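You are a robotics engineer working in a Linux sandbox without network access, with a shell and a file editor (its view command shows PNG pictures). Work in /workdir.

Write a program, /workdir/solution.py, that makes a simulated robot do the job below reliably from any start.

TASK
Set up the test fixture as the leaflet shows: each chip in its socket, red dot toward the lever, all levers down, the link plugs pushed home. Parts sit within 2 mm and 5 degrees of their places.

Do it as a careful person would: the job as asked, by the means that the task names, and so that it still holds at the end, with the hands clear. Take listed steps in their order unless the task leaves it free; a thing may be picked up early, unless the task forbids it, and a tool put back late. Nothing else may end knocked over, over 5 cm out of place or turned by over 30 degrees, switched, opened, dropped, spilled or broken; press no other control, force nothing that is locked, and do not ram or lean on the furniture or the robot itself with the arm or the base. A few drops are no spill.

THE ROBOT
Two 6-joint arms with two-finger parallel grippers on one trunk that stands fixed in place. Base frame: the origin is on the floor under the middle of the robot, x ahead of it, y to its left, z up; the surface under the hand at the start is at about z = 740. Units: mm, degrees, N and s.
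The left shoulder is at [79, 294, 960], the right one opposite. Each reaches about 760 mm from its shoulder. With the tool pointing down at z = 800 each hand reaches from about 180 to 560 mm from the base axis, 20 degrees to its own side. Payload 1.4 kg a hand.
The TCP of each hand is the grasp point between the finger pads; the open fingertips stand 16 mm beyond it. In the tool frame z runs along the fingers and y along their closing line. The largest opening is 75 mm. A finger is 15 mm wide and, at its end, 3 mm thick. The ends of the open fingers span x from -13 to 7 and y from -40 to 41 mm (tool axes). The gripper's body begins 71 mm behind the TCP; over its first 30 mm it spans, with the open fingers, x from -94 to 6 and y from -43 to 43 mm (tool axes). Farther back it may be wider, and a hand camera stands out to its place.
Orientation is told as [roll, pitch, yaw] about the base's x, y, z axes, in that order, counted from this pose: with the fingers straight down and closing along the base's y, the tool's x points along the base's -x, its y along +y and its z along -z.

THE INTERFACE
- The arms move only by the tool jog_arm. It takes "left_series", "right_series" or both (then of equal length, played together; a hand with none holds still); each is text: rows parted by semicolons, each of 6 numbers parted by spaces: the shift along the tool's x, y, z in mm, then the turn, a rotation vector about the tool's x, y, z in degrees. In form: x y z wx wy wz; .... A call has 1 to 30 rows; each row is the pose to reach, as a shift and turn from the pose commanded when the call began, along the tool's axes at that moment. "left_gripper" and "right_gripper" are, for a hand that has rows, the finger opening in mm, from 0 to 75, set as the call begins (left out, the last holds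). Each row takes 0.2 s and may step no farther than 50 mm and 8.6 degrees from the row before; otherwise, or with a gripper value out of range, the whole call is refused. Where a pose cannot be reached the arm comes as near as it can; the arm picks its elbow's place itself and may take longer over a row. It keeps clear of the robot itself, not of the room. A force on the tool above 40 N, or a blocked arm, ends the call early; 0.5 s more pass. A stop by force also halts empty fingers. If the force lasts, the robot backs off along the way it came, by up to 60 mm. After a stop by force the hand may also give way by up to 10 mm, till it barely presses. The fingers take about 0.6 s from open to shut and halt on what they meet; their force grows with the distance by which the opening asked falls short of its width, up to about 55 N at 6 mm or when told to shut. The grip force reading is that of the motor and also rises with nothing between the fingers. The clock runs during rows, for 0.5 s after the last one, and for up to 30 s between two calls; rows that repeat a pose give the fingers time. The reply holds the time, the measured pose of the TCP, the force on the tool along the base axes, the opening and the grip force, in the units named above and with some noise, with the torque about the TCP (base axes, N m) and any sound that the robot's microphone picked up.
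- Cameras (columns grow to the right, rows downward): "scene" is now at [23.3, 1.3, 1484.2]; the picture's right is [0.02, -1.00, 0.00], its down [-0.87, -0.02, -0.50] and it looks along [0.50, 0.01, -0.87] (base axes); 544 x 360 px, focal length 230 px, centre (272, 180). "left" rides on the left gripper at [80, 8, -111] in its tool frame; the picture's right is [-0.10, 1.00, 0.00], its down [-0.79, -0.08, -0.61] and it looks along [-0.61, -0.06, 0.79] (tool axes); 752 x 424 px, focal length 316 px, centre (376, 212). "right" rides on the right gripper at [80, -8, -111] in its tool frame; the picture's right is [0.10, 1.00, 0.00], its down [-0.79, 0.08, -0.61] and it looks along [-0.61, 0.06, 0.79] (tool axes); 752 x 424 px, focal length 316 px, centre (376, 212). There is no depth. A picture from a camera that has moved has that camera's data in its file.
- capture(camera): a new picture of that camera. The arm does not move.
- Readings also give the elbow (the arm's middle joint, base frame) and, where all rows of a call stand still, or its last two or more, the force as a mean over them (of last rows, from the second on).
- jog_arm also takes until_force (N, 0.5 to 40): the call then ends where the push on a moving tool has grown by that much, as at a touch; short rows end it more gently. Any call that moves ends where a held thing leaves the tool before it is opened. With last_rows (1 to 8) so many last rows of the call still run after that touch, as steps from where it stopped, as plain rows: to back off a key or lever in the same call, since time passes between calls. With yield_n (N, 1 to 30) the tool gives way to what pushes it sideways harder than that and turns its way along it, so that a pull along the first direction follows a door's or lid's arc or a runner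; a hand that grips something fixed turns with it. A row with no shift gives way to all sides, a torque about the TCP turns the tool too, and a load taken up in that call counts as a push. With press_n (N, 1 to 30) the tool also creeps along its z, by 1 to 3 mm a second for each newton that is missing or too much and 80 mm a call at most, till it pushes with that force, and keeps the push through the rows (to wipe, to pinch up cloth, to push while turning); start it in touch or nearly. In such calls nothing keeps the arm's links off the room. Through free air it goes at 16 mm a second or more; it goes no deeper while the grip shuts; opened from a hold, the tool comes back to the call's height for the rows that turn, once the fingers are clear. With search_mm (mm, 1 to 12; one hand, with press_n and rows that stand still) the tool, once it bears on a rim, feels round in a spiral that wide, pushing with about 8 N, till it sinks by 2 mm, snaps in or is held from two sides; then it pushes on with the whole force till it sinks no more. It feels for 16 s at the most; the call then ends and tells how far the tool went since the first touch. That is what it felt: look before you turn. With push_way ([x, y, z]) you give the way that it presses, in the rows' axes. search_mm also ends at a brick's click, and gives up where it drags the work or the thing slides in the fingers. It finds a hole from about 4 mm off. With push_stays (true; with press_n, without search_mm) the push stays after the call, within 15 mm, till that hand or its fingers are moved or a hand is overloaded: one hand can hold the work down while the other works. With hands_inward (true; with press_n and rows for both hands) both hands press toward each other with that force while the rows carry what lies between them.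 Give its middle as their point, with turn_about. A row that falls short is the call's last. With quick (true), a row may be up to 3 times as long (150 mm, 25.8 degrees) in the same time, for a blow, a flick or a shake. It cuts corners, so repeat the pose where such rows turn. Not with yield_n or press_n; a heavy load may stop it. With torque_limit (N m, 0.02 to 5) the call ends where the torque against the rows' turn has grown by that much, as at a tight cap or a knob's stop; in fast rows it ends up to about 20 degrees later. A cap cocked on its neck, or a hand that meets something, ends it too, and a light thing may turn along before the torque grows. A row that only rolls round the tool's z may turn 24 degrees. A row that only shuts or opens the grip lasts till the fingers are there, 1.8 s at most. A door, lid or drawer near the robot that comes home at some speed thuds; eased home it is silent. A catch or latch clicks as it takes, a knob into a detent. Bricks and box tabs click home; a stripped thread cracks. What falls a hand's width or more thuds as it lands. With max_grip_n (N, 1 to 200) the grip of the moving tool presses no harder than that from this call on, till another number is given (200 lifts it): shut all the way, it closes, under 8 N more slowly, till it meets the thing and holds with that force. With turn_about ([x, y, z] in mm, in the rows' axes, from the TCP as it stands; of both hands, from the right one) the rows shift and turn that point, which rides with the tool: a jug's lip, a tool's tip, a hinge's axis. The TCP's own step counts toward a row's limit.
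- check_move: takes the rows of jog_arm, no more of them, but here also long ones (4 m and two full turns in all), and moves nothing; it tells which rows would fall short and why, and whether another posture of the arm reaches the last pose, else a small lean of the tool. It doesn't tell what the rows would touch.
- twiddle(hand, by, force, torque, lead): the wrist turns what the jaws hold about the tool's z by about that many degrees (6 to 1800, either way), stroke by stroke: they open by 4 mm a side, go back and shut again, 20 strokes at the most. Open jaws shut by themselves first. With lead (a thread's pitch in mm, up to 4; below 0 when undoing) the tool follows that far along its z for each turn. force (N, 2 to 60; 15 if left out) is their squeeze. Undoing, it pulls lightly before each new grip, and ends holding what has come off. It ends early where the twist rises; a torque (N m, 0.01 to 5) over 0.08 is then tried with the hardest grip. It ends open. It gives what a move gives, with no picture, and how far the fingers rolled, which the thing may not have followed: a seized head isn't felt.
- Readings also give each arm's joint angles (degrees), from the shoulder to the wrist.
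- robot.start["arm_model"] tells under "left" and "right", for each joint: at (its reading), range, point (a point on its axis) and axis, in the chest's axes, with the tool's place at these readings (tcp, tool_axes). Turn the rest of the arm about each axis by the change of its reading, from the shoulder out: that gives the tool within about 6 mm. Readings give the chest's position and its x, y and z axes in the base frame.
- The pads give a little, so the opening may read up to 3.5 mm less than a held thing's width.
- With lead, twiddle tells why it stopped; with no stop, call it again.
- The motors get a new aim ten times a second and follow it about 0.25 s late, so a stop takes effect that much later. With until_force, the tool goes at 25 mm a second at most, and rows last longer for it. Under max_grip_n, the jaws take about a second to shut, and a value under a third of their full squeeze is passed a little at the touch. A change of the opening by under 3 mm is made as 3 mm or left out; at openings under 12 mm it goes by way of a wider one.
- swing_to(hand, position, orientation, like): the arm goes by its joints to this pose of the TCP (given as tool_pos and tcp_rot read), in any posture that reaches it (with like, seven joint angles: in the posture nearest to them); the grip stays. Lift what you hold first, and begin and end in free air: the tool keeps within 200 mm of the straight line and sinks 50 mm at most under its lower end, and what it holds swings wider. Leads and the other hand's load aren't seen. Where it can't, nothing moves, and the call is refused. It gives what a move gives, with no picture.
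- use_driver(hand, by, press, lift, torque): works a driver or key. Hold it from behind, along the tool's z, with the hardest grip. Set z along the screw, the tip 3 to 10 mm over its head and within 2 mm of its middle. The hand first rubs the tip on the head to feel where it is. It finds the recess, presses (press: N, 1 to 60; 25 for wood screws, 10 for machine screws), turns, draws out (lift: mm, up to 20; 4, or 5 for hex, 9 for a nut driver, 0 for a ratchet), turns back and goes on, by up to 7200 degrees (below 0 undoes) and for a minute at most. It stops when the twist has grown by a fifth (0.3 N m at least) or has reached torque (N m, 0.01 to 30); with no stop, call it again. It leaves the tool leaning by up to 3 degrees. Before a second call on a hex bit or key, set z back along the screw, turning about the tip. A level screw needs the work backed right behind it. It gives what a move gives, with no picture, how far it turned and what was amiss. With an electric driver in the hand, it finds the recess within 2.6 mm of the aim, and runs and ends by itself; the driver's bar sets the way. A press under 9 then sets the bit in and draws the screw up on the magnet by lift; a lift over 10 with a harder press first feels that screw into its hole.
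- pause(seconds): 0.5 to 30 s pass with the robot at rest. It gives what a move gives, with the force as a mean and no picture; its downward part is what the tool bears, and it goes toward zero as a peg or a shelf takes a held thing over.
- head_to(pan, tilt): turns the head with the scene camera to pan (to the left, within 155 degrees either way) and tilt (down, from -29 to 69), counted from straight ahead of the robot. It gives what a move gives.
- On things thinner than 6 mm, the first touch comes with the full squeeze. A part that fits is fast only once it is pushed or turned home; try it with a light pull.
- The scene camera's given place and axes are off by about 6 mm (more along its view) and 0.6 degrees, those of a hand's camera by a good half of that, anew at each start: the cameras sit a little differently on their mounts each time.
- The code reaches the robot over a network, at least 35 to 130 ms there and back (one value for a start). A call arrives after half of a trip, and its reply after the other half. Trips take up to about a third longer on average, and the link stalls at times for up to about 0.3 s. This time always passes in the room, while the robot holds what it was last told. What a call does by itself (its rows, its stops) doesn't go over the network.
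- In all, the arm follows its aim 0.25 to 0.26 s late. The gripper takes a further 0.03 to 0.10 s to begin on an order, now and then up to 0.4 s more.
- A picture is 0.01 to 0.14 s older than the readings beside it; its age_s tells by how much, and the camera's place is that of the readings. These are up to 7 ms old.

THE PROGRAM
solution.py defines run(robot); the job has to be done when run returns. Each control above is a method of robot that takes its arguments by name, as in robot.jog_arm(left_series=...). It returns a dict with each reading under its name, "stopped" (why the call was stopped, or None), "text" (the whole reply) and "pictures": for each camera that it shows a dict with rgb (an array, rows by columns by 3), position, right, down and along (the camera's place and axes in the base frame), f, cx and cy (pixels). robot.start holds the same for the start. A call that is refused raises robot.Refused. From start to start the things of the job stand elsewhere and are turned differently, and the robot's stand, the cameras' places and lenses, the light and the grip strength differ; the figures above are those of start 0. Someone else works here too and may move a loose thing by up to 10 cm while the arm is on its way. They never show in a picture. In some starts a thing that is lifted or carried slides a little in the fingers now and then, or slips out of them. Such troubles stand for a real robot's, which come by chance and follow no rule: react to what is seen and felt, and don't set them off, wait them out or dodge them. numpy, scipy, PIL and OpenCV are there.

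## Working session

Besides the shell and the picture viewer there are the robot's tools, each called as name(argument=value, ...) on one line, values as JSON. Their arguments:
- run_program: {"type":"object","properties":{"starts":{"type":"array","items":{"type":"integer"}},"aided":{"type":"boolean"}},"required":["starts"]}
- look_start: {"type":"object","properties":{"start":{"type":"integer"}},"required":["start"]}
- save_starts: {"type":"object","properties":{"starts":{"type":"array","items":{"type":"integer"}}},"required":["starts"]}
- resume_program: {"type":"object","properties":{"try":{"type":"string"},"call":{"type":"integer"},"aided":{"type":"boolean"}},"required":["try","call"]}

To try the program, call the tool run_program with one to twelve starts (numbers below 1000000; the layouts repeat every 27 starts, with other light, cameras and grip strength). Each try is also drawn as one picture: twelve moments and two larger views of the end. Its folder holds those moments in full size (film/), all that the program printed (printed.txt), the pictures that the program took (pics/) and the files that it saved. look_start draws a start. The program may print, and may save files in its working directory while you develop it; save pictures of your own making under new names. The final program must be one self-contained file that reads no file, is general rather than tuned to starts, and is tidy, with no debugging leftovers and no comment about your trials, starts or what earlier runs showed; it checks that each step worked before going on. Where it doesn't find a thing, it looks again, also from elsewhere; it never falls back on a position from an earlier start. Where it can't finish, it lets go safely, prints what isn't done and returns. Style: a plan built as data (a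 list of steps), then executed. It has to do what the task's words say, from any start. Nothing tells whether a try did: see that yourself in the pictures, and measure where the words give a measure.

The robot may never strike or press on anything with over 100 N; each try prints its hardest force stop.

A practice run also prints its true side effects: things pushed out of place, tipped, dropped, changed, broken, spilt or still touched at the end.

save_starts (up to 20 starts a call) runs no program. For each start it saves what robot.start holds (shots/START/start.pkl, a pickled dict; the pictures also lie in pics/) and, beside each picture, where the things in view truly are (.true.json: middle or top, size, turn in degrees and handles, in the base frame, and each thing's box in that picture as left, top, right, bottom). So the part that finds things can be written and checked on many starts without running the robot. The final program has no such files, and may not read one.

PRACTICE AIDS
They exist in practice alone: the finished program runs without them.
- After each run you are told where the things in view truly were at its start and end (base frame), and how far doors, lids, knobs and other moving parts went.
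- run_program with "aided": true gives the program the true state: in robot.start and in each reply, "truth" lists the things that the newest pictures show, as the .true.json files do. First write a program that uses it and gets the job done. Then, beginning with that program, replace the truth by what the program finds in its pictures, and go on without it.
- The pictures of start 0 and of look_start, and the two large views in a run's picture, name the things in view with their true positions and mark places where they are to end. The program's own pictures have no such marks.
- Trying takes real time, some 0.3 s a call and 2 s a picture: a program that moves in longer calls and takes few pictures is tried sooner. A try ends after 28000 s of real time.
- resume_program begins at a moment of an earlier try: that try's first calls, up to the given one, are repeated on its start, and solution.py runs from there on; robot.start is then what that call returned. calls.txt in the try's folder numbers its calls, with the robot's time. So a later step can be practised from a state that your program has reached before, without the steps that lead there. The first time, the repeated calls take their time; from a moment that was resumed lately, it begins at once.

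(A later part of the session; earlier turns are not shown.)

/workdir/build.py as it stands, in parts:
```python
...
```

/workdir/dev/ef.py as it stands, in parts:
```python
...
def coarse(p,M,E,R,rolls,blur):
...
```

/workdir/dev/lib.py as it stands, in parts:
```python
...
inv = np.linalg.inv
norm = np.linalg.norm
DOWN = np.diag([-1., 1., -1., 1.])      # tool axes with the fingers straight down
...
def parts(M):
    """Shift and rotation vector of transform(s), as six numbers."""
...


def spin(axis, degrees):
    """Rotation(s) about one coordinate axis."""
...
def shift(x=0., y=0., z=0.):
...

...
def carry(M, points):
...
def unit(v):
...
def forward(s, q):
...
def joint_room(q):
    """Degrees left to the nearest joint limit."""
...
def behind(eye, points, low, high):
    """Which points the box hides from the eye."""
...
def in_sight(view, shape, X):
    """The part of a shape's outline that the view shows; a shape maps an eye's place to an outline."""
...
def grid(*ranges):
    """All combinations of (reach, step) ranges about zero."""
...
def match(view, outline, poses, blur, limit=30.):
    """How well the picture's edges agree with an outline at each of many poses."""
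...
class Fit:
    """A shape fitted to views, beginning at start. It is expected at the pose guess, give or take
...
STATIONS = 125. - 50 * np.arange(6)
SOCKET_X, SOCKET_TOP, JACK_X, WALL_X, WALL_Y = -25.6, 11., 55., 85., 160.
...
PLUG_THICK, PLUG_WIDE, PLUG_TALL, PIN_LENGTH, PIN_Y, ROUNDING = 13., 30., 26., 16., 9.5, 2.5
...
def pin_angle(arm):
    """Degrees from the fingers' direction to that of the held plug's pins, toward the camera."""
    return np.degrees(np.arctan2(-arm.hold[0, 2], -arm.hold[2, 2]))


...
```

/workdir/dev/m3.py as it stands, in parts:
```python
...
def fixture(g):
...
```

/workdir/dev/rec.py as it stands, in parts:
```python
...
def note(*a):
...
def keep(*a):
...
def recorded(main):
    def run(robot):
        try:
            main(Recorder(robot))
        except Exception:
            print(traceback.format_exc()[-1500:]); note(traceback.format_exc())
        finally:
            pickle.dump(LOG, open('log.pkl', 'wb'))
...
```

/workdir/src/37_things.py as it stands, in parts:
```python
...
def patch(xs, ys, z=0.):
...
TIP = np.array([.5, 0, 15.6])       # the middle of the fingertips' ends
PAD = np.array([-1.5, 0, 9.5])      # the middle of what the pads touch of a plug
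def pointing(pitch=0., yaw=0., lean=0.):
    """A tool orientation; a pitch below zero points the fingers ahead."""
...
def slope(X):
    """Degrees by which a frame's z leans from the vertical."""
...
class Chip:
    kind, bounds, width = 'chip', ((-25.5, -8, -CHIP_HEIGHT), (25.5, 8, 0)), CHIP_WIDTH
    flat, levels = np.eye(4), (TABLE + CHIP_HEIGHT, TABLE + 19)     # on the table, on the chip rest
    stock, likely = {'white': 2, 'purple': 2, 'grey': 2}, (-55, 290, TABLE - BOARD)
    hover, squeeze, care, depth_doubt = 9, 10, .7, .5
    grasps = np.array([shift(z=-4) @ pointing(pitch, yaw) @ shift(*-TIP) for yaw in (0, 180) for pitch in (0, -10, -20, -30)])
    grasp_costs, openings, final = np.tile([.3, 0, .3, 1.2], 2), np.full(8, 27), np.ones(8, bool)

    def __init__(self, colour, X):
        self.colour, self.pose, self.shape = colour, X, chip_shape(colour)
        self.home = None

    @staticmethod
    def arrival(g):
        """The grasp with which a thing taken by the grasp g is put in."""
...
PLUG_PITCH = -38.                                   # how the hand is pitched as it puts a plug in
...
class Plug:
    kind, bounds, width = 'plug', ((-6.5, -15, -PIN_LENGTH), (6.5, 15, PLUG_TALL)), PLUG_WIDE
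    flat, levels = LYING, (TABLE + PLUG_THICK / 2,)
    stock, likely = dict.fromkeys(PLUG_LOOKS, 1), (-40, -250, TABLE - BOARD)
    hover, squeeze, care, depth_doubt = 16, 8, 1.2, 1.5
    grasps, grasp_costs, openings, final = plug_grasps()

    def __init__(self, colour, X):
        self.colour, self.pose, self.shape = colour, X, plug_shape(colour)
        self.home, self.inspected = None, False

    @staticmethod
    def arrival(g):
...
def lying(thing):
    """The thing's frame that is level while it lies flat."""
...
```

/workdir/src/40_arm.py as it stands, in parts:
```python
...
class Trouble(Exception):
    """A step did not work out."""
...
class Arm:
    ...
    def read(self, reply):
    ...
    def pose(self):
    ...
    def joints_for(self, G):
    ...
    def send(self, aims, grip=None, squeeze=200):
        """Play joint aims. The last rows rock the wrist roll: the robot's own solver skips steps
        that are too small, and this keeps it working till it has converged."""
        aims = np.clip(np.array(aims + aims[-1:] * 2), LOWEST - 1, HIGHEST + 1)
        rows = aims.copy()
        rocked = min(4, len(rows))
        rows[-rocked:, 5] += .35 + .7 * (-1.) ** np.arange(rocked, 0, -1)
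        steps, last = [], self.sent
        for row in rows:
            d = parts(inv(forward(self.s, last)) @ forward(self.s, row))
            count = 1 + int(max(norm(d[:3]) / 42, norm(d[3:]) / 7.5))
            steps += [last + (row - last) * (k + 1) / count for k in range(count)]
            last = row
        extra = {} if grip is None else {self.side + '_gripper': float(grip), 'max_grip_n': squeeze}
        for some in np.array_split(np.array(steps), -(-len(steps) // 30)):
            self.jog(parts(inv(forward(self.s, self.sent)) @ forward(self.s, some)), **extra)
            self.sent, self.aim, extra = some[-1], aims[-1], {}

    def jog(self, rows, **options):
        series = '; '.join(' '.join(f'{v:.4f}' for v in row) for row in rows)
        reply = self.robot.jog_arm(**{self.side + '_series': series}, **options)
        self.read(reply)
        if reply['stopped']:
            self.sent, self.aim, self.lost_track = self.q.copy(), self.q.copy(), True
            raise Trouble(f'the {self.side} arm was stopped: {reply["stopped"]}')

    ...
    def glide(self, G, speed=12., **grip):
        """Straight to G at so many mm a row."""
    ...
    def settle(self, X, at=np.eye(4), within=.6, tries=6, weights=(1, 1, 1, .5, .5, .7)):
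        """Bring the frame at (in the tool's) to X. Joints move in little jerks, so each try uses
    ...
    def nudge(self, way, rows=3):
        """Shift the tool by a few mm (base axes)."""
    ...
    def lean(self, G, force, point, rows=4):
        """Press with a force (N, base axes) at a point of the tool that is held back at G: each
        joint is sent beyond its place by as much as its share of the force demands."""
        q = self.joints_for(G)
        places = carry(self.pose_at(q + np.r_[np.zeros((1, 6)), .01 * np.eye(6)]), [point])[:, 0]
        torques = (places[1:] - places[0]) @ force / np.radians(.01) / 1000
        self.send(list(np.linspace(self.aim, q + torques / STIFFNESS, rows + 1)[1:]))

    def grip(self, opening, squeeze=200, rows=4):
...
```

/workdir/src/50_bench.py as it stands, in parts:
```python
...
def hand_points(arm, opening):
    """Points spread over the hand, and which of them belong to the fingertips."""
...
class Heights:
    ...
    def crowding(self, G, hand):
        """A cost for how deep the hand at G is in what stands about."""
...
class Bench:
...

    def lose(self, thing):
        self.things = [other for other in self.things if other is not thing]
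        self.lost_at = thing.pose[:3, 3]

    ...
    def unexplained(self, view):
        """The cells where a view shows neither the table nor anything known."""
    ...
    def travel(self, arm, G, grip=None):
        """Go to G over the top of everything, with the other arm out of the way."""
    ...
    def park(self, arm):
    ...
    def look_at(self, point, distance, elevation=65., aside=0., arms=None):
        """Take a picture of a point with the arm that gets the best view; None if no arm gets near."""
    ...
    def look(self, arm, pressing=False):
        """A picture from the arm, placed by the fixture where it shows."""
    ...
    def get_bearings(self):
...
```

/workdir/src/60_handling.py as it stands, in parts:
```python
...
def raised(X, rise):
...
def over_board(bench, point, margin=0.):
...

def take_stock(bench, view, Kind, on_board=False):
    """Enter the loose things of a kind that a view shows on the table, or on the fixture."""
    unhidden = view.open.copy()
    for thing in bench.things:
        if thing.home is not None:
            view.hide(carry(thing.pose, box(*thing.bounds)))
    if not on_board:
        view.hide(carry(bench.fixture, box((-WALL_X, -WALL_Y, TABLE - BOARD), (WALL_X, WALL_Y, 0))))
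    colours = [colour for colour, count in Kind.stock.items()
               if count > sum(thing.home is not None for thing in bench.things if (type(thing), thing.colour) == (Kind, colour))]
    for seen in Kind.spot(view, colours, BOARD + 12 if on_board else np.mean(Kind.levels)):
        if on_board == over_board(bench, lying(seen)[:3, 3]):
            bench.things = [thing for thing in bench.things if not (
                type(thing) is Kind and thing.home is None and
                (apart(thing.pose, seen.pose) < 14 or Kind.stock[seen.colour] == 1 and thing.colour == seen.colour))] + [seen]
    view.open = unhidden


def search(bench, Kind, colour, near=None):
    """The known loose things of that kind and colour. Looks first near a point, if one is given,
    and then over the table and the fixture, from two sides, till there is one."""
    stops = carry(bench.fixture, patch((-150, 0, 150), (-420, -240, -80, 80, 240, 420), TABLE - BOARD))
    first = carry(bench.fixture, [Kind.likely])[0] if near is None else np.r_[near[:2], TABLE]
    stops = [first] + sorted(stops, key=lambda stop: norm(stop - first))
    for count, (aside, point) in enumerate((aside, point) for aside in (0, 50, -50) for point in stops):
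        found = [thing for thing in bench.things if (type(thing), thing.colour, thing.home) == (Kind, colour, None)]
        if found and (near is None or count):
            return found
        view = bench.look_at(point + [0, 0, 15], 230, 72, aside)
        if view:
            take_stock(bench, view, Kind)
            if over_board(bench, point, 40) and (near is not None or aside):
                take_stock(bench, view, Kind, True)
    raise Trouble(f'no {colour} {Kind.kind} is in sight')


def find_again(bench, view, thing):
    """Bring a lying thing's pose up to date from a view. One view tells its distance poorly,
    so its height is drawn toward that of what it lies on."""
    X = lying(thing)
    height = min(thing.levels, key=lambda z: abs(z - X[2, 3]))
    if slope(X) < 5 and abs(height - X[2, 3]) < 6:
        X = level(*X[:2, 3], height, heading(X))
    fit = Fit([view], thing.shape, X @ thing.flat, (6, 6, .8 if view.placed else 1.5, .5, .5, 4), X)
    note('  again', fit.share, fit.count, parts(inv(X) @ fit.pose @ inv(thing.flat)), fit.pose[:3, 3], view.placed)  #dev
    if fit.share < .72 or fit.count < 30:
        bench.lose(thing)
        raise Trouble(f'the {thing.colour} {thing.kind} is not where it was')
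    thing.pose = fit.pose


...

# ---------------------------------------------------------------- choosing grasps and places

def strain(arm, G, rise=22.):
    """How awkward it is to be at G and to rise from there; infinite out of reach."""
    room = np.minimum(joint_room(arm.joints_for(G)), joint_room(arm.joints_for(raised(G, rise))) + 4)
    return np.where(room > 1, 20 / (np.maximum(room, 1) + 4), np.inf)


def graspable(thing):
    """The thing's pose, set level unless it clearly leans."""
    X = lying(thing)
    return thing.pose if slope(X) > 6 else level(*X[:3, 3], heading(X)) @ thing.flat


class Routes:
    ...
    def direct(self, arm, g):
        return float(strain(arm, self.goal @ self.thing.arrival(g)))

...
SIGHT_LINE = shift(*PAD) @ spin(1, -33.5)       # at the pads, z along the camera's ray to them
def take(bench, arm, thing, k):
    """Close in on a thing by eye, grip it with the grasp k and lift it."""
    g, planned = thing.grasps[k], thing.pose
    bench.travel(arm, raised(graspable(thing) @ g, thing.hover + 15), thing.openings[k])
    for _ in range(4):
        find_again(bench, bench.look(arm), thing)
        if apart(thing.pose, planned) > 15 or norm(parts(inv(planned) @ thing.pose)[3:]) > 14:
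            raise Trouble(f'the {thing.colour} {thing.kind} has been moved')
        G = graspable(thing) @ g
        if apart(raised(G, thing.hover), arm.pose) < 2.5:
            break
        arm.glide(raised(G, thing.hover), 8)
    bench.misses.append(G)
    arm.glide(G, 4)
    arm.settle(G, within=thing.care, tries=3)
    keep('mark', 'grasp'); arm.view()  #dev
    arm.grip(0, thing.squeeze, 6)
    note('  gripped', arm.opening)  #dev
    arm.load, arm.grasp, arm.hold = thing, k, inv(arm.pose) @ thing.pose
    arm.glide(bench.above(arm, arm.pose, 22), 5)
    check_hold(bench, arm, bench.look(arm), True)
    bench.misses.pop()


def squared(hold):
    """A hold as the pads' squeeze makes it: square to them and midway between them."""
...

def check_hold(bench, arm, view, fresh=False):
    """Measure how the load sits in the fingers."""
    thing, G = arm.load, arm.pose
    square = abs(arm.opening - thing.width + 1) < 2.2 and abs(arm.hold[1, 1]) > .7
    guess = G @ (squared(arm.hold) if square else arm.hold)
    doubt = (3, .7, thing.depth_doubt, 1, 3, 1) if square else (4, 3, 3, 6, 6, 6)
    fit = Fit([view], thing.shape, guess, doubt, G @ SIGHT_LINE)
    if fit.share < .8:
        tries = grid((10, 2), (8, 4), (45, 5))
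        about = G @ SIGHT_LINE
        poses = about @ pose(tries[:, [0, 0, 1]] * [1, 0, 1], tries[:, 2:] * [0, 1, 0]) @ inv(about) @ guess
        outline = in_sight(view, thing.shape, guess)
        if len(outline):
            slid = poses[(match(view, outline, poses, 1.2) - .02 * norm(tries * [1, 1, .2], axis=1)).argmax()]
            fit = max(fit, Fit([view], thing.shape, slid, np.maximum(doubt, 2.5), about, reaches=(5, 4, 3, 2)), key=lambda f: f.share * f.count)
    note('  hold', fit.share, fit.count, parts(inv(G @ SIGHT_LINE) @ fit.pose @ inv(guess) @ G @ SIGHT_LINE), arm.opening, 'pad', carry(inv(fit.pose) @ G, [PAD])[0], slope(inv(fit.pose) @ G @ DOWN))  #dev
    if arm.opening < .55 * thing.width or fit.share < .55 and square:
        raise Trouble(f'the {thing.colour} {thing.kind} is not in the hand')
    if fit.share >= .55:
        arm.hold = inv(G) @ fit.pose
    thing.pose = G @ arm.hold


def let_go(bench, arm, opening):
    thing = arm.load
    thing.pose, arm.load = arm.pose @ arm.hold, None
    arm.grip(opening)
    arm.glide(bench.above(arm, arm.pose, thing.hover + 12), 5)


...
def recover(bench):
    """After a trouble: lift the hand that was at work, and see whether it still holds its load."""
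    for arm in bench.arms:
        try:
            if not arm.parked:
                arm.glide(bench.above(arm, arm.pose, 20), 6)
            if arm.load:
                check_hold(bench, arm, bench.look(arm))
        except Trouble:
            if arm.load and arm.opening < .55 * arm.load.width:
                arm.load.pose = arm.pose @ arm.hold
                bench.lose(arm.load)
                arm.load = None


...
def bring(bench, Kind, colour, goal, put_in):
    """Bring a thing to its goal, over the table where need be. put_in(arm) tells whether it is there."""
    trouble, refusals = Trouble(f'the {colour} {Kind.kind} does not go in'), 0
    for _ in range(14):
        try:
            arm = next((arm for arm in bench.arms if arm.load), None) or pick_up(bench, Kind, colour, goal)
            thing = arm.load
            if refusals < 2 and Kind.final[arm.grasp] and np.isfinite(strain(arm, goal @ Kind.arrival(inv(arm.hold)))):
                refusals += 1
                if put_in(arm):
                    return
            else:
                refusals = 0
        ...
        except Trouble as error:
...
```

View /workdir/v/a.png

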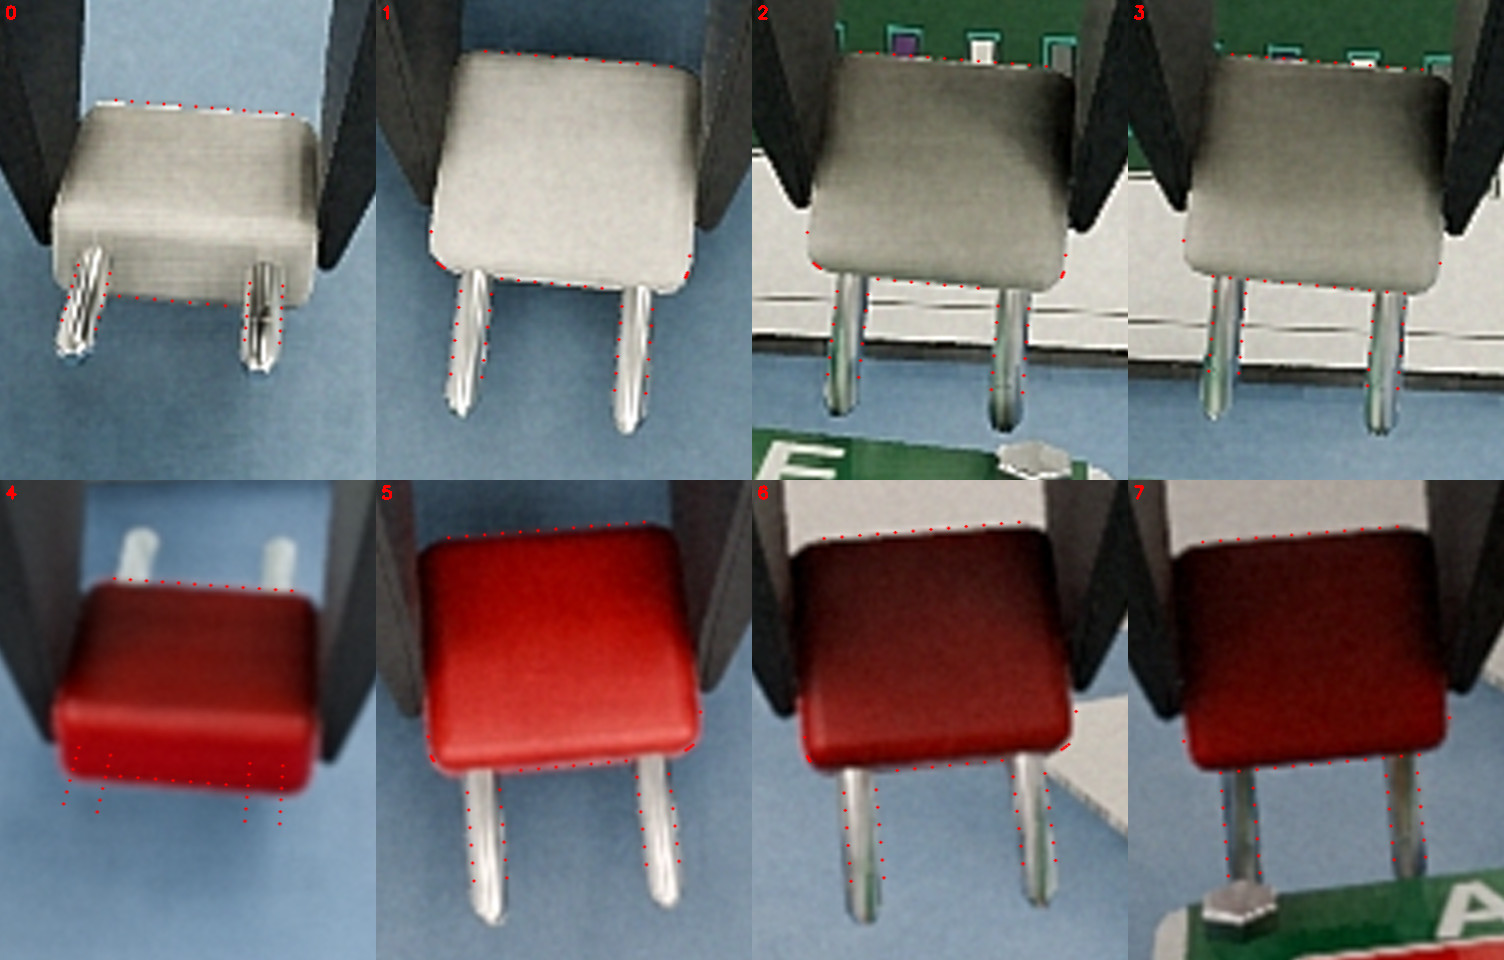

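```bash
cd /workdir && python3 - <<'EOF'
p='/workdir/src/40_arm.py'; s=open(p).read()
old=s[s.index("        steps, last = [], self.sent"):s.index("    def jog(")]
new='''        steps, last = [], self.sent
        for row in rows:
            d = np.diff(parts(inv(forward(self.s, last)) @ forward(self.s, np.linspace(last, row, 9))), axis=0)
            count = 1 + int(8 * max(norm(d[:, :3], axis=1).max() / 42, norm(d[:, 3:], axis=1).max() / 7.2))
            steps += list(np.linspace(last, row, count + 1)[1:])
            last = row
        extra = {} if grip is None else {self.side + '_gripper': float(grip), 'max_grip_n': squeeze}
        while steps:
            rows = parts(inv(forward(self.s, self.sent)) @ forward(self.s, np.array(steps[:30])))
            count = int(np.cumprod(norm(rows[:, 3:], axis=1) < 100).sum())
            count = count if count == len(steps) else max(1, min(count, len(steps) - 4))
            self.jog(rows[:count], **extra)
            self.sent, self.aim, steps, extra = steps[count - 1], aims[-1], steps[count:], {}

'''
s=s.replace(old,new)
s=s.replace('''        q = self.joints_for(G)
        places = carry(self.pose_at''','''        q = self.joints_for(G)
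        if abs(q - self.q).max() > 15:
            raise Trouble(f'the {self.side} arm cannot bear on that place')
        places = carry(self.pose_at''')
open(p,'w').write(s)

p='/workdir/src/37_things.py'; s=open(p).read()
s=s.replace("grasps = np.array([shift(z=-4) @ pointing(pitch, yaw) @ shift(*-TIP) for yaw in (0, 180) for pitch in (0, -10, -20, -30)])\n    grasp_costs, openings, final = np.tile([.3, 0, .3, 1.2], 2), np.full(8, 27), np.ones(8, bool)",
"grasps = np.array([shift(z=-4.3 - pitch / 22) @ pointing(pitch, yaw) @ shift(*-TIP) for yaw in (0, 180) for pitch in (0, -10, -20, -28, -36)])\n    grasp_costs, openings, final = np.tile([.3, 0, .3, .9, 2.2], 2), np.full(10, 27), np.ones(10, bool)")
s=s.replace("hover, squeeze, care, depth_doubt = 9, 10, .7, .5","hover, squeeze, care, turn_doubt = 9, 10, .7, 3")
s=s.replace("hover, squeeze, care, depth_doubt = 16, 8, 1.2, 1.5","hover, squeeze, care, turn_doubt = 16, 8, 1.2, .5")
open(p,'w').write(s)

p='/workdir/src/60_handling.py'; s=open(p).read()
old=s[s.index("    fit = Fit([view], thing.shape, X @ thing.flat"):s.index("# ---------------------------------------------------------------- choosing")]
new='''    for rise, tilt in ((.8 if view.placed else 1.5, .5), (4, 6)):
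        fit = Fit([view], thing.shape, X @ thing.flat, (6, 6, rise, tilt, tilt, 4), X)
        note('  again', fit.share, fit.count, parts(inv(X) @ fit.pose @ inv(thing.flat)), fit.pose[:3, 3], view.placed)  #dev
        if fit.share > .72 and fit.count > 30:
            thing.pose = fit.pose
            return
    bench.lose(thing)
    raise Trouble(f'the {thing.colour} {thing.kind} is not where it was')


def inspect(bench, plug):
    """Look at a plug from two sides: how it lies, and what stands about it."""
    views, point = [], lying(plug)[:3, 3]
    for aside in (45, -45):
        view = bench.look_at(point, 170, 70, aside, [view.arm for view in views])
        if view:
            views.append(view)
            take_stock(bench, view, Plug, over_board(bench, point), [plug.colour])
    if plug in bench.things:
        bench.lose(plug)
        raise Trouble(f'the {plug.colour} plug is not where it was')
    about = norm(bench.ground.places - point, axis=2) < 45
    bench.ground.bare |= about & ~np.any([bench.unexplained(view) for view in views], 0)
    for seen in bench.loose(Plug, plug.colour):
        seen.inspected = norm(lying(seen)[:3, 3] - point) < 20


'''
s=s.replace(old,new)
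s=s.replace("def take_stock(bench, view, Kind, on_board=False):","def take_stock(bench, view, Kind, on_board=False, colours=None):")
s=s.replace('''    colours = [colour for colour, count in Kind.stock.items()
               if count > sum(thing.home is not None for thing in bench.things if (type(thing), thing.colour) == (Kind, colour))]
''','''    placed = [thing.colour for thing in bench.things if type(thing) is Kind and thing.home is not None]
    colours = colours or [colour for colour, count in Kind.stock.items() if count > placed.count(colour)]
''')
s=s.replace("        found = [thing for thing in bench.things if (type(thing), thing.colour, thing.home) == (Kind, colour, None)]\n        if found and (near is None or count):\n            return found\n",
"        if bench.loose(Kind, colour) and (near is None or count):\n            return bench.loose(Kind, colour)\n")
old=s[s.index("def strain("):s.index("def graspable(")]
new='''def strain(arm, G, rise=22.):
    """How awkward it is to be at G and to rise from there; infinite out of reach. With the elbow
    nearly straight, small moves are coarse."""
    q = arm.joints_for(G)
    room = np.minimum(joint_room(q), joint_room(arm.joints_for(raised(G, rise))) + 4)
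    return np.where(room > 1, 20 / (np.maximum(room, 1) + 4) + (np.maximum(55 - q[..., 2], 0) / 13) ** 2, np.inf)


'''
s=s.replace(old,new)
s=s.replace("        return float(strain(arm, self.goal @ self.thing.arrival(g)))","        return 2 * float(strain(arm, self.goal @ self.thing.arrival(g)))")
old=s[s.index("def check_hold("):s.index("def let_go(")]
new='''def unhidden(bench, thing, X):
    """The thing's shape, without what the fixture hides of it at about the pose X."""
    M = inv(bench.fixture) @ X

    def shape(eye):
        rows = thing.shape(eye)
        return rows[~behind(carry(M, [eye])[0], carry(M, rows[:, :3]), (-WALL_X, -WALL_Y, -40), (WALL_X, WALL_Y, 1))]
    return shape


def check_hold(bench, arm, view):
    """Measure how the load sits in the fingers. The picture tells little along the camera's ray."""
    thing, G = arm.load, arm.pose
    if arm.opening < .55 * thing.width:
        raise Trouble(f'the {thing.colour} {thing.kind} is not in the hand')
    square = abs(arm.opening - thing.width + 1) < 2.2 and abs(arm.hold[1, 1]) > .7
    guess, about = G @ (squared(arm.hold) if square else arm.hold), G @ SIGHT_LINE
    doubt, shape = (3, .7, .4, 1, thing.turn_doubt, 1) if square else (4, 3, 3, 6, 6, 6), unhidden(bench, thing, guess)
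    fit, outline = Fit([view], shape, guess, doubt, about), in_sight(view, shape, guess)
    if fit.share < .6 and len(outline):
        tries = grid((10, 2), (4, 4), (45, 5))
        poses = about @ pose(tries[:, [0, 0, 1]] * [1, 0, 1], tries[:, 2:] * [0, 1, 0]) @ inv(about) @ guess
        slid = poses[(match(view, outline, poses, 1.2) - .15 * norm(tries * [1, 1, .3], axis=1)).argmax()]
        other = Fit([view], shape, slid, np.maximum(doubt, 2), about, reaches=(5, 4, 3, 2))
        fit = other if other.share > .75 and other.count > 1.2 * fit.count else fit
    note('  hold', fit.share, fit.count, parts(inv(about) @ fit.pose @ inv(guess) @ about), arm.opening, 'pad', carry(inv(fit.pose) @ G, [PAD])[0], slope(inv(fit.pose) @ G @ DOWN))  #dev
    arm.hold = inv(G) @ (fit.pose if fit.share > .45 else guess)
    thing.pose = G @ arm.hold


'''
s=s.replace(old,new)
s=s.replace("check_hold(bench, arm, bench.look(arm), True)","check_hold(bench, arm, bench.look(arm))")
open(p,'w').write(s)

p='/workdir/src/50_bench.py'; s=open(p).read()
s=s.replace("    def lose(self, thing):","""    def loose(self, Kind, colour):
        return [thing for thing in self.things if (type(thing), thing.colour, thing.home) == (Kind, colour, None)]

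    def lose(self, thing):""")
open(p,'w').write(s)
EOF
cat > src/80_plugs.py <<'EOF'
# ---------------------------------------------------------------- plugs
# A plug is taken from the table nearly crosswise to the fingers. It is turned in them against the
# fixture's far wall, so that the camera sees pins and jack as it goes in.

PIN_TIPS = np.array([0, 0, -PIN_LENGTH])
PIN_RADIUS, HOOK_PITCH = 1.9, -45.


def jack_of(bench, station):
    return bench.fixture @ shift(JACK_X, STATIONS[station], .4)


def pin_angle(hold):
    """Degrees from the fingers' direction to that of the held plug's pins, toward the camera."""
    return np.degrees(np.arctan2(-hold[..., 0, 2], -hold[..., 2, 2]))


def turned(hold, degrees):
    """The hold(s) after the pins have swung toward the fingers' direction."""
    return shift(*PAD) @ spin(1, -np.asarray(degrees)) @ shift(*-PAD) @ hold


def pivot_plug(bench, arm, wanted):
    """Hook the pins of a lightly held plug behind the wall and draw the hand back till they stand
    at the wanted angle. That angle follows from where the hand is while they touch the wall."""
    def hooked(y, gap, rise):
        G = bench.fixture @ pointing(HOOK_PITCH)
        return shift(*carry(bench.fixture, [(WALL_X + gap, y, rise)])[0] - carry(G @ arm.hold, [PIN_TIPS])[0]) @ G

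    hand, heights, back = hand_points(arm, 30), bench.heights(arm.load), -bench.fixture[:3, 0]
    y = min(np.arange(-120, 121, 15.), key=lambda y: strain(arm, hooked(y, 9, -8)) + heights.crowding(hooked(y, -8, -8), hand))
    bench.travel(arm, hooked(y, 9, 14))
    check_hold(bench, arm, bench.look(arm))
    arm.glide(hooked(y, 8, -7.5), 6)
    arm.grip(0, Plug.squeeze, 1)
    swings, way = np.arange(0, 70, .5), 8 - PIN_RADIUS + .4 * (pin_angle(arm.hold) - wanted)
    for _ in range(12):
        sunk = carry(inv(bench.fixture) @ arm.pose @ arm.hold, [PIN_TIPS])[0, 2] + 8
        arm.nudge(way * back - [0, 0, np.clip(sunk - np.clip(sunk, -2, 2), -2, 2)], 2 + int(way / 3))
        view = bench.look(arm, True)
        pins = carry(inv(bench.fixture) @ arm.pose @ turned(arm.hold, swings), patch([0], [0], 0) + np.arange(-15, 0, .5)[:, None] * [0, 0, 1])
        arm.hold = turned(arm.hold, swings[((pins[..., 0] > WALL_X + PIN_RADIUS) | (pins[..., 2] > -2)).all(1).argmax()])
        check_hold(bench, arm, view)
        note('  pivot', way, pin_angle(arm.hold), carry(inv(bench.fixture) @ arm.load.pose, [PIN_TIPS])[0], arm.force)  #dev
        way = np.clip(.45 * (pin_angle(arm.hold) - wanted) + 1, 0, 9)
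        if pin_angle(arm.hold) < wanted + 3:
            break
    arm.glide(shift(*-5 * back) @ arm.pose, 3)
    arm.grip(0, 40, 3)
    arm.glide(raised(arm.pose, 24), 6)


def find_holes(bench, arm, jack):
    """Lower the pins into the mouths of the jack's holes. Where they meet the board instead,
    that tells how far they are from the camera."""
    plug, tips = arm.load, shift(*PIN_TIPS)
    over = raised(jack, 3)
    bench.travel(arm, raised(over, 14) @ inv(arm.hold @ tips))
    check_hold(bench, arm, bench.look(arm))
    for attempt in range(5):
        arm.glide(over @ inv(arm.hold @ tips), 5)
        for _ in range(4):
            check_hold(bench, arm, bench.look(arm))
            miss = parts(inv(over) @ plug.pose @ tips)
            note('  over', miss)  #dev
            if (abs(miss) < [.7, .55, 1.5, 2, 4, 1.5]).all():
                break
            arm.settle(over, arm.hold @ tips, .45, 4, (1, 1, .4, .3, .15, .3))
        arm.nudge((0, 0, -miss[2] - 13), 6)
        view = bench.look(arm, True)
        check_hold(bench, arm, view)
        at = carry(inv(jack) @ plug.pose, [PIN_TIPS])[0]
        note('  touch', at, arm.force)  #dev
        if at[2] < -2.6:
            return
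        ray = unit(carry(plug.pose, [PIN_TIPS])[0] - view.camera[:3, 3])
        arm.hold = inv(arm.pose) @ shift(*ray * np.clip(-at[2] / ray[2], -3, 3)) @ plug.pose
        arm.glide(raised(arm.pose, 6), 3)
    raise Trouble(f'the {plug.colour} plug does not find its holes')


def push_home(bench, arm, jack):
    """Bear straight down on a held plug whose pins are in the holes, harder till it is home."""
    plug = arm.load
    for force in np.arange(6, 34, 3.):
        height = (inv(jack) @ plug.pose)[2, 3]
        arm.lean(raised(jack, height) @ inv(arm.hold), np.array([0, 0, -force]), carry(arm.hold, [(0, 0, 16)])[0], 3)
        check_hold(bench, arm, bench.look(arm, True))
        miss = parts(inv(jack) @ plug.pose)
        note('  push', force, miss, carry(inv(jack) @ plug.pose, [PIN_TIPS])[0], arm.force)  #dev
        if miss[2] < 1.5 and height < 1.5:
            break
    arm.lean(arm.pose, np.zeros(3), PAD, 4)


def insert_plug(bench, arm, station):
    plug, jack = arm.load, jack_of(bench, station)
    if pin_angle(arm.hold) > 48:
        pivot_plug(bench, arm, -PLUG_PITCH)
    find_holes(bench, arm, jack)
    push_home(bench, arm, jack)
    let_go(bench, arm, 40)
    fit = Fit([bench.look(arm)], unhidden(bench, plug, plug.pose), raised(jack, (inv(jack) @ plug.pose)[2, 3]), (.3, .5, 5, 1, 1, 1))
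    note('  home', fit.share, fit.count, parts(inv(jack) @ fit.pose))  #dev
    plug.home, plug.pose = station, fit.pose
    return True


def put_plug(bench, station, colour):
    bring(bench, Plug, colour, jack_of(bench, station), lambda arm: insert_plug(bench, arm, station))


EOF
cat > exp/p1.py <<'EOF'
def run(robot):
    b = Bench(robot); b.get_bearings(); keep('fixture', b.fixture)
    for k, c in ((5, 'white'), (0, 'red')):
        try:
            put_plug(b, k, c)
        except Trouble as t: print(t)
    keep('ground', b.ground.bare)
    for arm in b.arms: b.park(arm)
EOF
cat >> dev/rec.py <<'EOF'
import cProfile, pstats, io
_recorded = recorded
def recorded(main):
    inner = _recorded(main)
    def run(robot):
        prof = cProfile.Profile(time.process_time); prof.runcall(inner, robot)
        text = io.StringIO(); pstats.Stats(prof, stream=text).sort_stats('cumtime').print_stats('solution', 32)
        open('profile.txt', 'w').write(text.getvalue())
    return run
EOF
sed -i 's/print(traceback.format_exc()\[-1500:\])/print(traceback.format_exc()[-300:])/' dev/rec.py
sed -i 's/for _ in range(14):/for _ in range(7):/' src/60_handling.py
python3 build.py exp/p1.py
```

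```text
built 1707 lines
```

run_program(starts=[27,4])

```text
start 27: the program ran to its end; ended at 674 s after 515 calls; force stops 0; side effects: none; picture: runs/018_start27/film.png
truly, at the start (base frame, mm): white chip middle [497.0, 238.0, 755.0], turned -101.0 degrees; purple chip middle [428.0, 301.0, 755.0], turned 79.0 degrees; grey chip middle [488.0, 191.0, 755.0], turned -101.0 degrees; purple chip middle [409.0, 206.0, 755.0], turned -101.0 degrees; white chip middle [419.0, 253.0, 755.0], turned 79.0 degrees; grey chip middle [506.0, 285.0, 755.0], turned -101.0 degrees; red link plug middle [368.0, -70.0, 746.0], turned -13.0 degrees; yellow link plug middle [343.0, -196.0, 746.0], turned -134.0 degrees; blue link plug middle [556.0, -257.0, 746.0], turned -84.0 degrees; white link plug middle [573.0, -446.0, 746.0], turned 28.0 degrees; socket four lever middle [454.0, -81.0, 801.0], turned to 0.0 degrees (shut 90.0, open 0.0); socket three lever middle [454.0, -31.0, 801.0], turned to 0.0 degrees (shut 90.0, open 0.0); socket five lever middle [454.0, -131.0, 801.0], turned to 0.0 degrees (shut 90.0, open 0.0); socket two lever middle [454.0, 19.0, 801.0], turned to 0.0 degrees (shut 90.0, open 0.0); socket one lever middle [454.0, 69.0, 801.0], turned to 0.0 degrees (shut 90.0, open 0.0); chip rest middle [458.0, 246.0, 748.0], turned -101.0 degrees
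truly, at the end (base frame, mm): white chip middle [497.0, 238.0, 755.0], turned -101.0 degrees; purple chip middle [428.0, 301.0, 755.0], turned 79.0 degrees; grey chip middle [488.0, 191.0, 755.0], turned -101.0 degrees; purple chip middle [409.0, 206.0, 755.0], turned -101.0 degrees; white chip middle [419.0, 253.0, 755.0], turned 79.0 degrees; grey chip middle [506.0, 285.0, 755.0], turned -101.0 degrees; red link plug middle [565.0, 55.0, 779.0], turned 90.0 degrees; yellow link plug middle [343.0, -196.0, 746.0], turned -134.0 degrees; blue link plug middle [556.0, -257.0, 746.0], turned -84.0 degrees; white link plug middle [334.0, -307.0, 746.0], turned 15.0 degrees; plug holder middle [490.0, -350.0, 751.0], turned -90.0 degrees; socket six lever middle [454.0, -181.0, 801.0], turned to 0.0 degrees (shut 90.0, open 0.0); chip rest middle [458.0, 246.0, 748.0], turned -101.0 degrees; socket five lever middle [454.0, -131.0, 801.0], turned to 0.0 degrees (shut 90.0, open 0.0); socket four lever middle [454.0, -81.0, 801.0], turned to 0.0 degrees (shut 90.0, open 0.0)
truly, parts that move: socket four lever turns from 90 (shut) to 0 (open) degrees: 0 at the start, 0 to 0 on the way, 0 at the end; socket three lever turns from 90 (shut) to 0 (open) degrees: 0 at the start, 0 to 0 on the way, 0 at the end; socket five lever turns from 90 (shut) to 0 (open) degrees: 0 at the start, 0 to 0 on the way, 0 at the end; socket two lever turns from 90 (shut) to 0 (open) degrees: 0 at the start, 0 to 0 on the way, 0 at the end; socket one lever turns from 90 (shut) to 0 (open) degrees: 0 at the start, 0 to 0 on the way, 0 at the end; socket six lever turns from 90 (shut) to 0 (open) degrees: 0 at the start, 0 to 0 on the way, 0 at the end
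the white plug does not find its holes

start 4: the program ran to its end; ended at 380 s after 199 calls; force stops 0; side effects: tb link white is still touched; picture: runs/018_start4/film.png
truly, at the start (base frame, mm): white chip middle [526.0, 251.0, 755.0], turned -83.0 degrees; purple chip middle [441.0, 289.0, 755.0], turned 97.0 degrees; grey chip middle [532.0, 203.0, 755.0], turned -83.0 degrees; purple chip middle [453.0, 193.0, 755.0], turned -83.0 degrees; white chip middle [447.0, 241.0, 755.0], turned 97.0 degrees; grey chip middle [521.0, 298.0, 755.0], turned -83.0 degrees; red link plug middle [351.0, -144.0, 746.0], turned -102.0 degrees; yellow link plug middle [611.0, -345.0, 746.0], turned -55.0 degrees; blue link plug middle [497.0, -424.0, 746.0], turned 53.0 degrees; white link plug middle [375.0, -10.0, 746.0], turned -137.0 degrees; socket five lever middle [454.0, -131.0, 801.0], turned to 0.0 degrees (shut 90.0, open 0.0); socket four lever middle [454.0, -81.0, 801.0], turned to 0.0 degrees (shut 90.0, open 0.0); socket six lever middle [454.0, -181.0, 801.0], turned to 0.0 degrees (shut 90.0, open 0.0); socket three lever middle [454.0, -31.0, 801.0], turned to 0.0 degrees (shut 90.0, open 0.0); socket two lever middle [454.0, 19.0, 801.0], turned to 0.0 degrees (shut 90.0, open 0.0); socket one lever middle [454.0, 69.0, 801.0], turned to 0.0 degrees (shut 90.0, open 0.0)
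truly, at the end (base frame, mm): white chip middle [526.0, 251.0, 755.0], turned -83.0 degrees; purple chip middle [441.0, 289.0, 755.0], turned 97.0 degrees; grey chip middle [532.0, 203.0, 755.0], turned -83.0 degrees; purple chip middle [453.0, 193.0, 755.0], turned -83.0 degrees; white chip middle [447.0, 241.0, 755.0], turned 97.0 degrees; grey chip middle [521.0, 298.0, 755.0], turned -83.0 degrees; red link plug middle [351.0, -144.0, 746.0], turned -102.0 degrees; yellow link plug middle [611.0, -345.0, 746.0], turned -55.0 degrees; blue link plug middle [497.0, -424.0, 746.0], turned 53.0 degrees; white link plug middle [-354.0, -385.0, 1226.0], turned -6.0 degrees; chip rest middle [487.0, 246.0, 748.0], turned -83.0 degrees; socket one lever middle [454.0, 69.0, 801.0], turned to 0.0 degrees (shut 90.0, open 0.0)
truly, parts that move: socket five lever turns from 90 (shut) to 0 (open) degrees: 0 at the start, 0 to 0 on the way, 0 at the end; socket four lever turns from 90 (shut) to 0 (open) degrees: 0 at the start, 0 to 0 on the way, 0 at the end; socket six lever turns from 90 (shut) to 0 (open) degrees: 0 at the start, 0 to 0 on the way, 0 at the end; socket three lever turns from 90 (shut) to 0 (open) degrees: 0 at the start, 0 to 0 on the way, 0 at the end; socket two lever turns from 90 (shut) to 0 (open) degrees: 0 at the start, 0 to 0 on the way, 0 at the end; socket one lever turns from 90 (shut) to 0 (open) degrees: 0 at the start, 0 to 0 on the way, 0 at the end
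the right arm finds no clear way
the right arm finds no clear way
                     ~~~~~~^^^^^
  File "solution.py", line 992, in park
    self.go(arm, arm.pose_at(PARKED))
    ~~~~~~~^^^^^^^^^^^^^^^^^^^^^^^^^^
  File "solution.py", line 973, in go
    raise Trouble(f'the {arm.side} arm finds no clear way')
<run_path>.Trouble: the right arm finds no clear way
```

```bash
cd /workdir && cat > dev/o.sh <<'EOF'
#!/bin/bash
# o.sh RUN a b [exclude-regex]
awk -F'[][]' -v a=$2 -v b=$3 '$2>=a && $2<=b' /workdir/runs/$1/out.txt | grep -v "${4:-sight\|settled}" | sed 's/  */ /g; s/\[ /[/g' | cut -c1-150
EOF
chmod +x dev/o.sh; dev/o.sh 018_start27 50 150 "sight\|settled\|plug \|again" | head -70; echo; dev/o.sh 018_start27 430 520 "sight\|settled\|plug \|again\|hold"; echo; dev/o.sh 018_start4 60 200 "sight\|settled\|plug \|again\|hold" | head -50
```

```text
[51] route white 2.04 right 60 [337.45 -301.35 746.4 ] 89.65
[59] gripped 29.6
[61] hold 0.75 38 [0.04 -0.05 0.03 -0.08 -0.01 -0.2 ] 29.6 pad [-2.51 0.05 14.88] 77.79
[64] hold 0.78 40 [-0.17 -0.1 -0. -0.02 -0. -0.06] 29.6 pad [-2.45 0.1 14.72] 77.79
[68] hold 0.67 29 [-1.4 -0.06 -0. 0.02 -0. 0.01] 29.6 pad [-2.22 0.06 13.33] 65.79
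[68] pivot 22.01 65.79 [86.95 -93.14 -6.43] [3.5 0.2 -1.2]
[70] hold 0.61 27 [0.12 -0.02 -0.01 0. 0. -0.02] 29.6 pad [-2.21 0.02 13.45] 53.79
[70] pivot 9.0 53.79 [86.83 -93.1 -5.66] [4.1 -0.3 -2. ]
[72] hold 0.7 30 [1.94 -0.03 0.02 0.02 -0. -0.02] 29.6 pad [-1.56 0.03 15.28] 36.29
[72] pivot 8.1 36.29 [87.07 -93.45 -5.71] [5. 0.9 -1.4]
[77] hold 0.73 32 [-0.8 0.09 0.01 -0.03 -0.01 0.09] 29.3 pad [-1.84 -0.09 14.53] 36.28
[79] hold 0.63 29 [0.92 -0.01 0.01 0.02 -0. -0.05] 29.3 pad [-1.54 0.01 15.4 ] 36.28
[79] over [-0.77 -0.5 -1.18 -0.25 0.28 0.04]
[81] hold 0.61 28 [0.02 -0.01 0.02 0.02 -0. -0.05] 29.3 pad [-1.54 0.01 15.43] 36.27
[81] over [-0.21 -0.12 -1.76 0.04 0. -0.19]
[86] hold 0.65 30 [0.04 -0. 0.01 0.01 -0. -0.03] 29.3 pad [-1.54 0. 15.47] 36.27
[86] over [0.12 -1.69 -0.62 -0.26 -0.18 -0.37]
[88] hold 0.65 30 [-0.01 -0. 0.01 0.01 -0. -0.03] 29.3 pad [-1.55 0. 15.46] 36.27
[88] over [-0.36 -0.51 -0.54 0.09 -0.08 -0.38]
[90] hold 0.73 32 [-0.86 -0.07 0.01 0.01 -0. -0.05] 29.3 pad [-1.86 0.07 14.66] 36.27
[90] touch [-0.06 -0.08 -2.48] [-2.4 -0.7 3.4]
[93] hold 0.65 30 [0.8 -0.07 0.01 0.02 -0. -0.06] 29.3 pad [1. 0.07 13.92] 36.26
[93] over [-2.76 -0.06 -3.36 -0.06 0.19 0.04]
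[98] hold 0.61 28 [0.85 -0.03 0.02 0.03 -0.01 -0.06] 29.3 pad [1.28 0.03 14.72] 36.25
[98] over [-0.71 -0.32 -1.74 0.08 -0.06 -0.21]
[103] hold 0.61 28 [0.03 0. 0.02 0.03 -0.01 -0.05] 29.3 pad [1.27 -0. 14.75] 36.24
[103] over [0.31 -0.3 -0.02 0.17 -0.24 -0.06]
[105] hold 0.59 27 [-0.02 -0.11 0.02 0.04 -0.01 -0.09] 29.3 pad [1.25 0.11 14.73] 36.23
[105] touch [2.87 0.06 0.73] [-1.2 0. 5.3]
[108] hold 0.65 30 [-0.45 -0.1 0.01 0.03 -0. -0.01] 29.3 pad [-0.19 0.1 15.06] 36.22
[108] over [-0.63 -1.12 -2.06 0.13 0.38 -0.12]
[112] hold 0.67 31 [0.04 -0.03 0.01 0.02 -0.01 -0.05] 29.3 pad [-0.19 0.03 15.11] 36.22
[112] over [-0.81 0.11 -0.24 0.45 0.36 -0.11]
[114] hold 0.65 30 [0.01 0.02 0.02 0.02 -0.01 -0.04] 29.3 pad [-0.2 -0.02 15.13] 36.21
[114] over [0.27 0.08 0.81 0.29 0.06 0.21]
[116] hold 0.61 28 [-0.03 -0.04 0.01 0.02 -0. -0.05] 29.3 pad [-0.22 0.04 15.11] 36.2
[116] touch [0.72 0.16 0.29] [-2.1 -0.1 8.1]
[119] hold 0.89 40 [-0.93 -0.09 4.34 -0.03 5.11 0.06] 29.3 pad [-5.15 0.09 15.65] 41.31
[119] over [-0.04 0.21 -2.38 0.11 5.58 0.18]
[124] hold 0.93 41 [0.1 0.02 0.03 0. 0.01 -0.02] 29.3 pad [-5.15 -0.02 15.75] 41.32
[124] over [-0.14 0.79 0.74 0.27 4.97 0.11]
[129] hold 0.89 39 [-0.01 0.04 0.02 -0. 0.01 0.01] 29.3 pad [-5.18 -0.04 15.74] 41.33
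[129] over [0.67 0.24 1.11 -0.02 5.05 0.01]
[134] hold 0.93 41 [-0.02 -0. 0.03 0.01 0. -0.02] 29.3 pad [-5.21 0. 15.74] 41.33
[134] over [0.8 -0.16 -0.16 -0.18 5.07 -0.08]
[140] hold 0.93 41 [-0.05 -0.07 0.02 0.02 0. -0.02] 29.3 pad [-5.24 0.07 15.7 ] 41.34
[140] touch [1.83 0.44 -1.3 ] [-2.3 0.5 5.5]
[143] hold 0.76 35 [0.66 -0.04 0.02 0. 0.01 -0.02] 29.3 pad [-2.74 0.04 15.23] 41.34
[143] over [-3.15 0.4 -3.82 0.08 0.6 0.12]
[146] hold 0.74 34 [0.07 0.01 0.02 0.01 -0.01 -0.07] 29.3 pad [-2.74 -0.01 15.31] 41.34
[146] over [-0.12 0.34 -0.64 0.03 -0.21 -0.11]
[148] hold 0.61 28 [0.01 0.01 0.02 0.02 -0.01 -0.01] 29.3 pad [-2.75 -0.01 15.33] 41.33
[148] touch [6.02 0.96 -0.22] [0.5 -0.5 2.9]

[434] over [-0.29 -0.16 0.03 -0.05 0.1 0.11]
[436] touch [0.89 -0.24 -0.46] [-1.5 0.8 2.9]
[439] over [-0.59 0.18 -1.46 -0.11 0.13 0.03]
[441] touch [0.3 0.11 0.01] [-2.8 1.2 5.7]
[444] over [-0.23 1.43 -1.52 0.13 0.19 0.04]
[449] over [0.25 0.48 -0.18 -0.13 0.04 0.05]
[451] touch [1.84 -0.39 1.2 ] [-6.1 3. 3.3]
[454] over [0.18 1.21 -2.74 0.23 0.36 -0.18]
[459] over [-0.04 -0.9 1.56 -0.16 -0.19 -0.22]
[463] over [-0.35 -1.95 -0.49 -0.5 0. -0.1 ]
[468] over [0.35 -0.27 -0.13 -0.27 -0.09 0.42]
[470] touch [3.03 -1.51 0.03] [-2. 0.9 4.2]
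[473] over [0.44 0.07 -3.25 -0.04 0.05 0.19]
[478] over [-2.75 1.36 -1.26 0.16 0.44 -0.13]
[482] over [-0.58 -1.04 0.21 -0.27 -0.1 -0.44]
[487] over [0.88 -1.38 0.75 -0.51 -0.15 -0.46]
[493] touch [2.21 0.01 -2.95] [-1.7 0.7 1.9]
[495] push 6.0 [2.19 0.27 12.49 -0.34 -0.22 0.41] [2.25 0.17 -3.51] [-4.3 1.6 5.9]
[497] push 9.0 [1.92 0.28 11.56 -0.36 -0.13 0.56] [1.96 0.18 -4.44] [-0.2 -0.1 8.7]
[499] push 12.0 [0.65 0.31 8.48 -0.23 0.07 0.43] [0.63 0.24 -7.52] [1.9 -2.4 13.7]
[501] push 15.0 [0.7 0.27 8.24 0.02 -0.06 0.43] [0.72 0.27 -7.76] [-1.7 0.4 16.2]
[503] push 18.0 [0.65 0.24 8.04 0.16 -0.2 0.41] [0.71 0.28 -7.96] [-1.4 1. 19.9]
[505] push 21.0 [-0.77 0.27 -0.41 0.21 0.81 0.14] [-1. 0.33 -16.41] [1.7 -1.4 19.5]
[507] push 24.0 [-0.44 0.19 -0.51 0.03 0.33 0.09] [-0.54 0.2 -16.51] [0.1 -1.4 26.5]
[511] home 0.22 16 [0.01 0.1 13.27 -0.02 0.01 -0. ]

[62] gripped 29.7
[71] pivot 22.19 78.21 [83.04 -94.23 -2.49] [6. 1.2 -1.8]
[73] pivot 9.0 78.21 [78.08 -94.33 -1.08] [5.1 1.7 -1.6]
[75] pivot 9.0 78.22 [72.3 -94.22 -0.37] [4.2 0. -1.8]
[77] pivot 9.0 78.22 [63.42 -93.93 -0.62] [3.5 0.7 -1.4]
[79] pivot 9.0 78.22 [54.63 -94.15 -0.61] [3.6 -1. -1.2]
[81] pivot 9.0 78.22 [45.63 -93.75 -1.48] [3.6 0.3 -0.6]
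[83] pivot 9.0 19.22 [64.22 -94.02 -3.07] [2.4 1. -0.3]
[90] over [2.93 -0.15 2.99 0.09 -0.01 0.21]
[95] over [2.56 0.11 2.76 0.45 0.26 -0.25]
[100] over [2.5 0.12 2.81 0.43 0.44 -0.3 ]
[105] over [2.46 0.04 2.81 0.23 0.63 -0.14]
[111] touch [2.4 0.12 5.69] [-1.8 -0.6 17.4]
[114] over [3.39 -0.19 0.6 0.08 -0.36 -0.27]
[119] over [1.22 0.25 0.58 0.11 -0.06 0.4 ]
[124] over [-1.06 0.45 0.67 0.04 0.38 0.06]
[128] over [-0.18 0.58 0.56 0.05 0.09 0.19]
[134] touch [-0.07 0.49 3.66] [-0.7 0.3 8.1]
[137] over [-0.17 0.39 -1.36 -0.24 -0.01 0.1 ]
[139] touch [3.04 1.04 1.64] [-1.1 0.4 5.2]
[142] over [0.63 0.74 -2.78 0. 0.03 0.01]
[147] over [4.33 -0.94 -0.24 -0.23 -14.83 0.07]
[152] over [0.81 0.5 -0.36 0.47 -14.05 -0.33]
[157] over [3.12 0.12 2.04 0.42 -14.6 -0.36]
[163] touch [5.07 0.78 0.89] [1.2 0.9 5.1]
[164] TROUBLE the right arm cannot reach that far
[180] TROUBLE the right arm cannot reach that far
[180] stage 6.83 [340. -253. 746.5] 90.0
[197] taken 0
[197] TROUBLE the right arm cannot reach that far
[197] TROUBLE the right arm finds no clear way
[197] TROUBLE the right arm finds no clear way
[197] stage 6.84 [333.5 -228.74 746.5 ] -60.0
[197] TROUBLE the right arm finds no clear way
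[197] TROUBLE the right arm finds no clear way
[197] TROUBLE the right arm finds no clear way
[197] TROUBLE the right arm finds no clear way
[197] stage 8.51 [310.81 89.19 746.5 ] -45.0
[197] TROUBLE the right arm finds no clear way
[197] TROUBLE the right arm finds no clear way
[197] TROUBLE the right arm finds no clear way
[197] stage 8.51 [310.81 89.19 746.5 ] -45.0
[197] TROUBLE the right arm finds no clear way
[197] TROUBLE the right arm finds no clear way
[199] Traceback (most recent call last):
```

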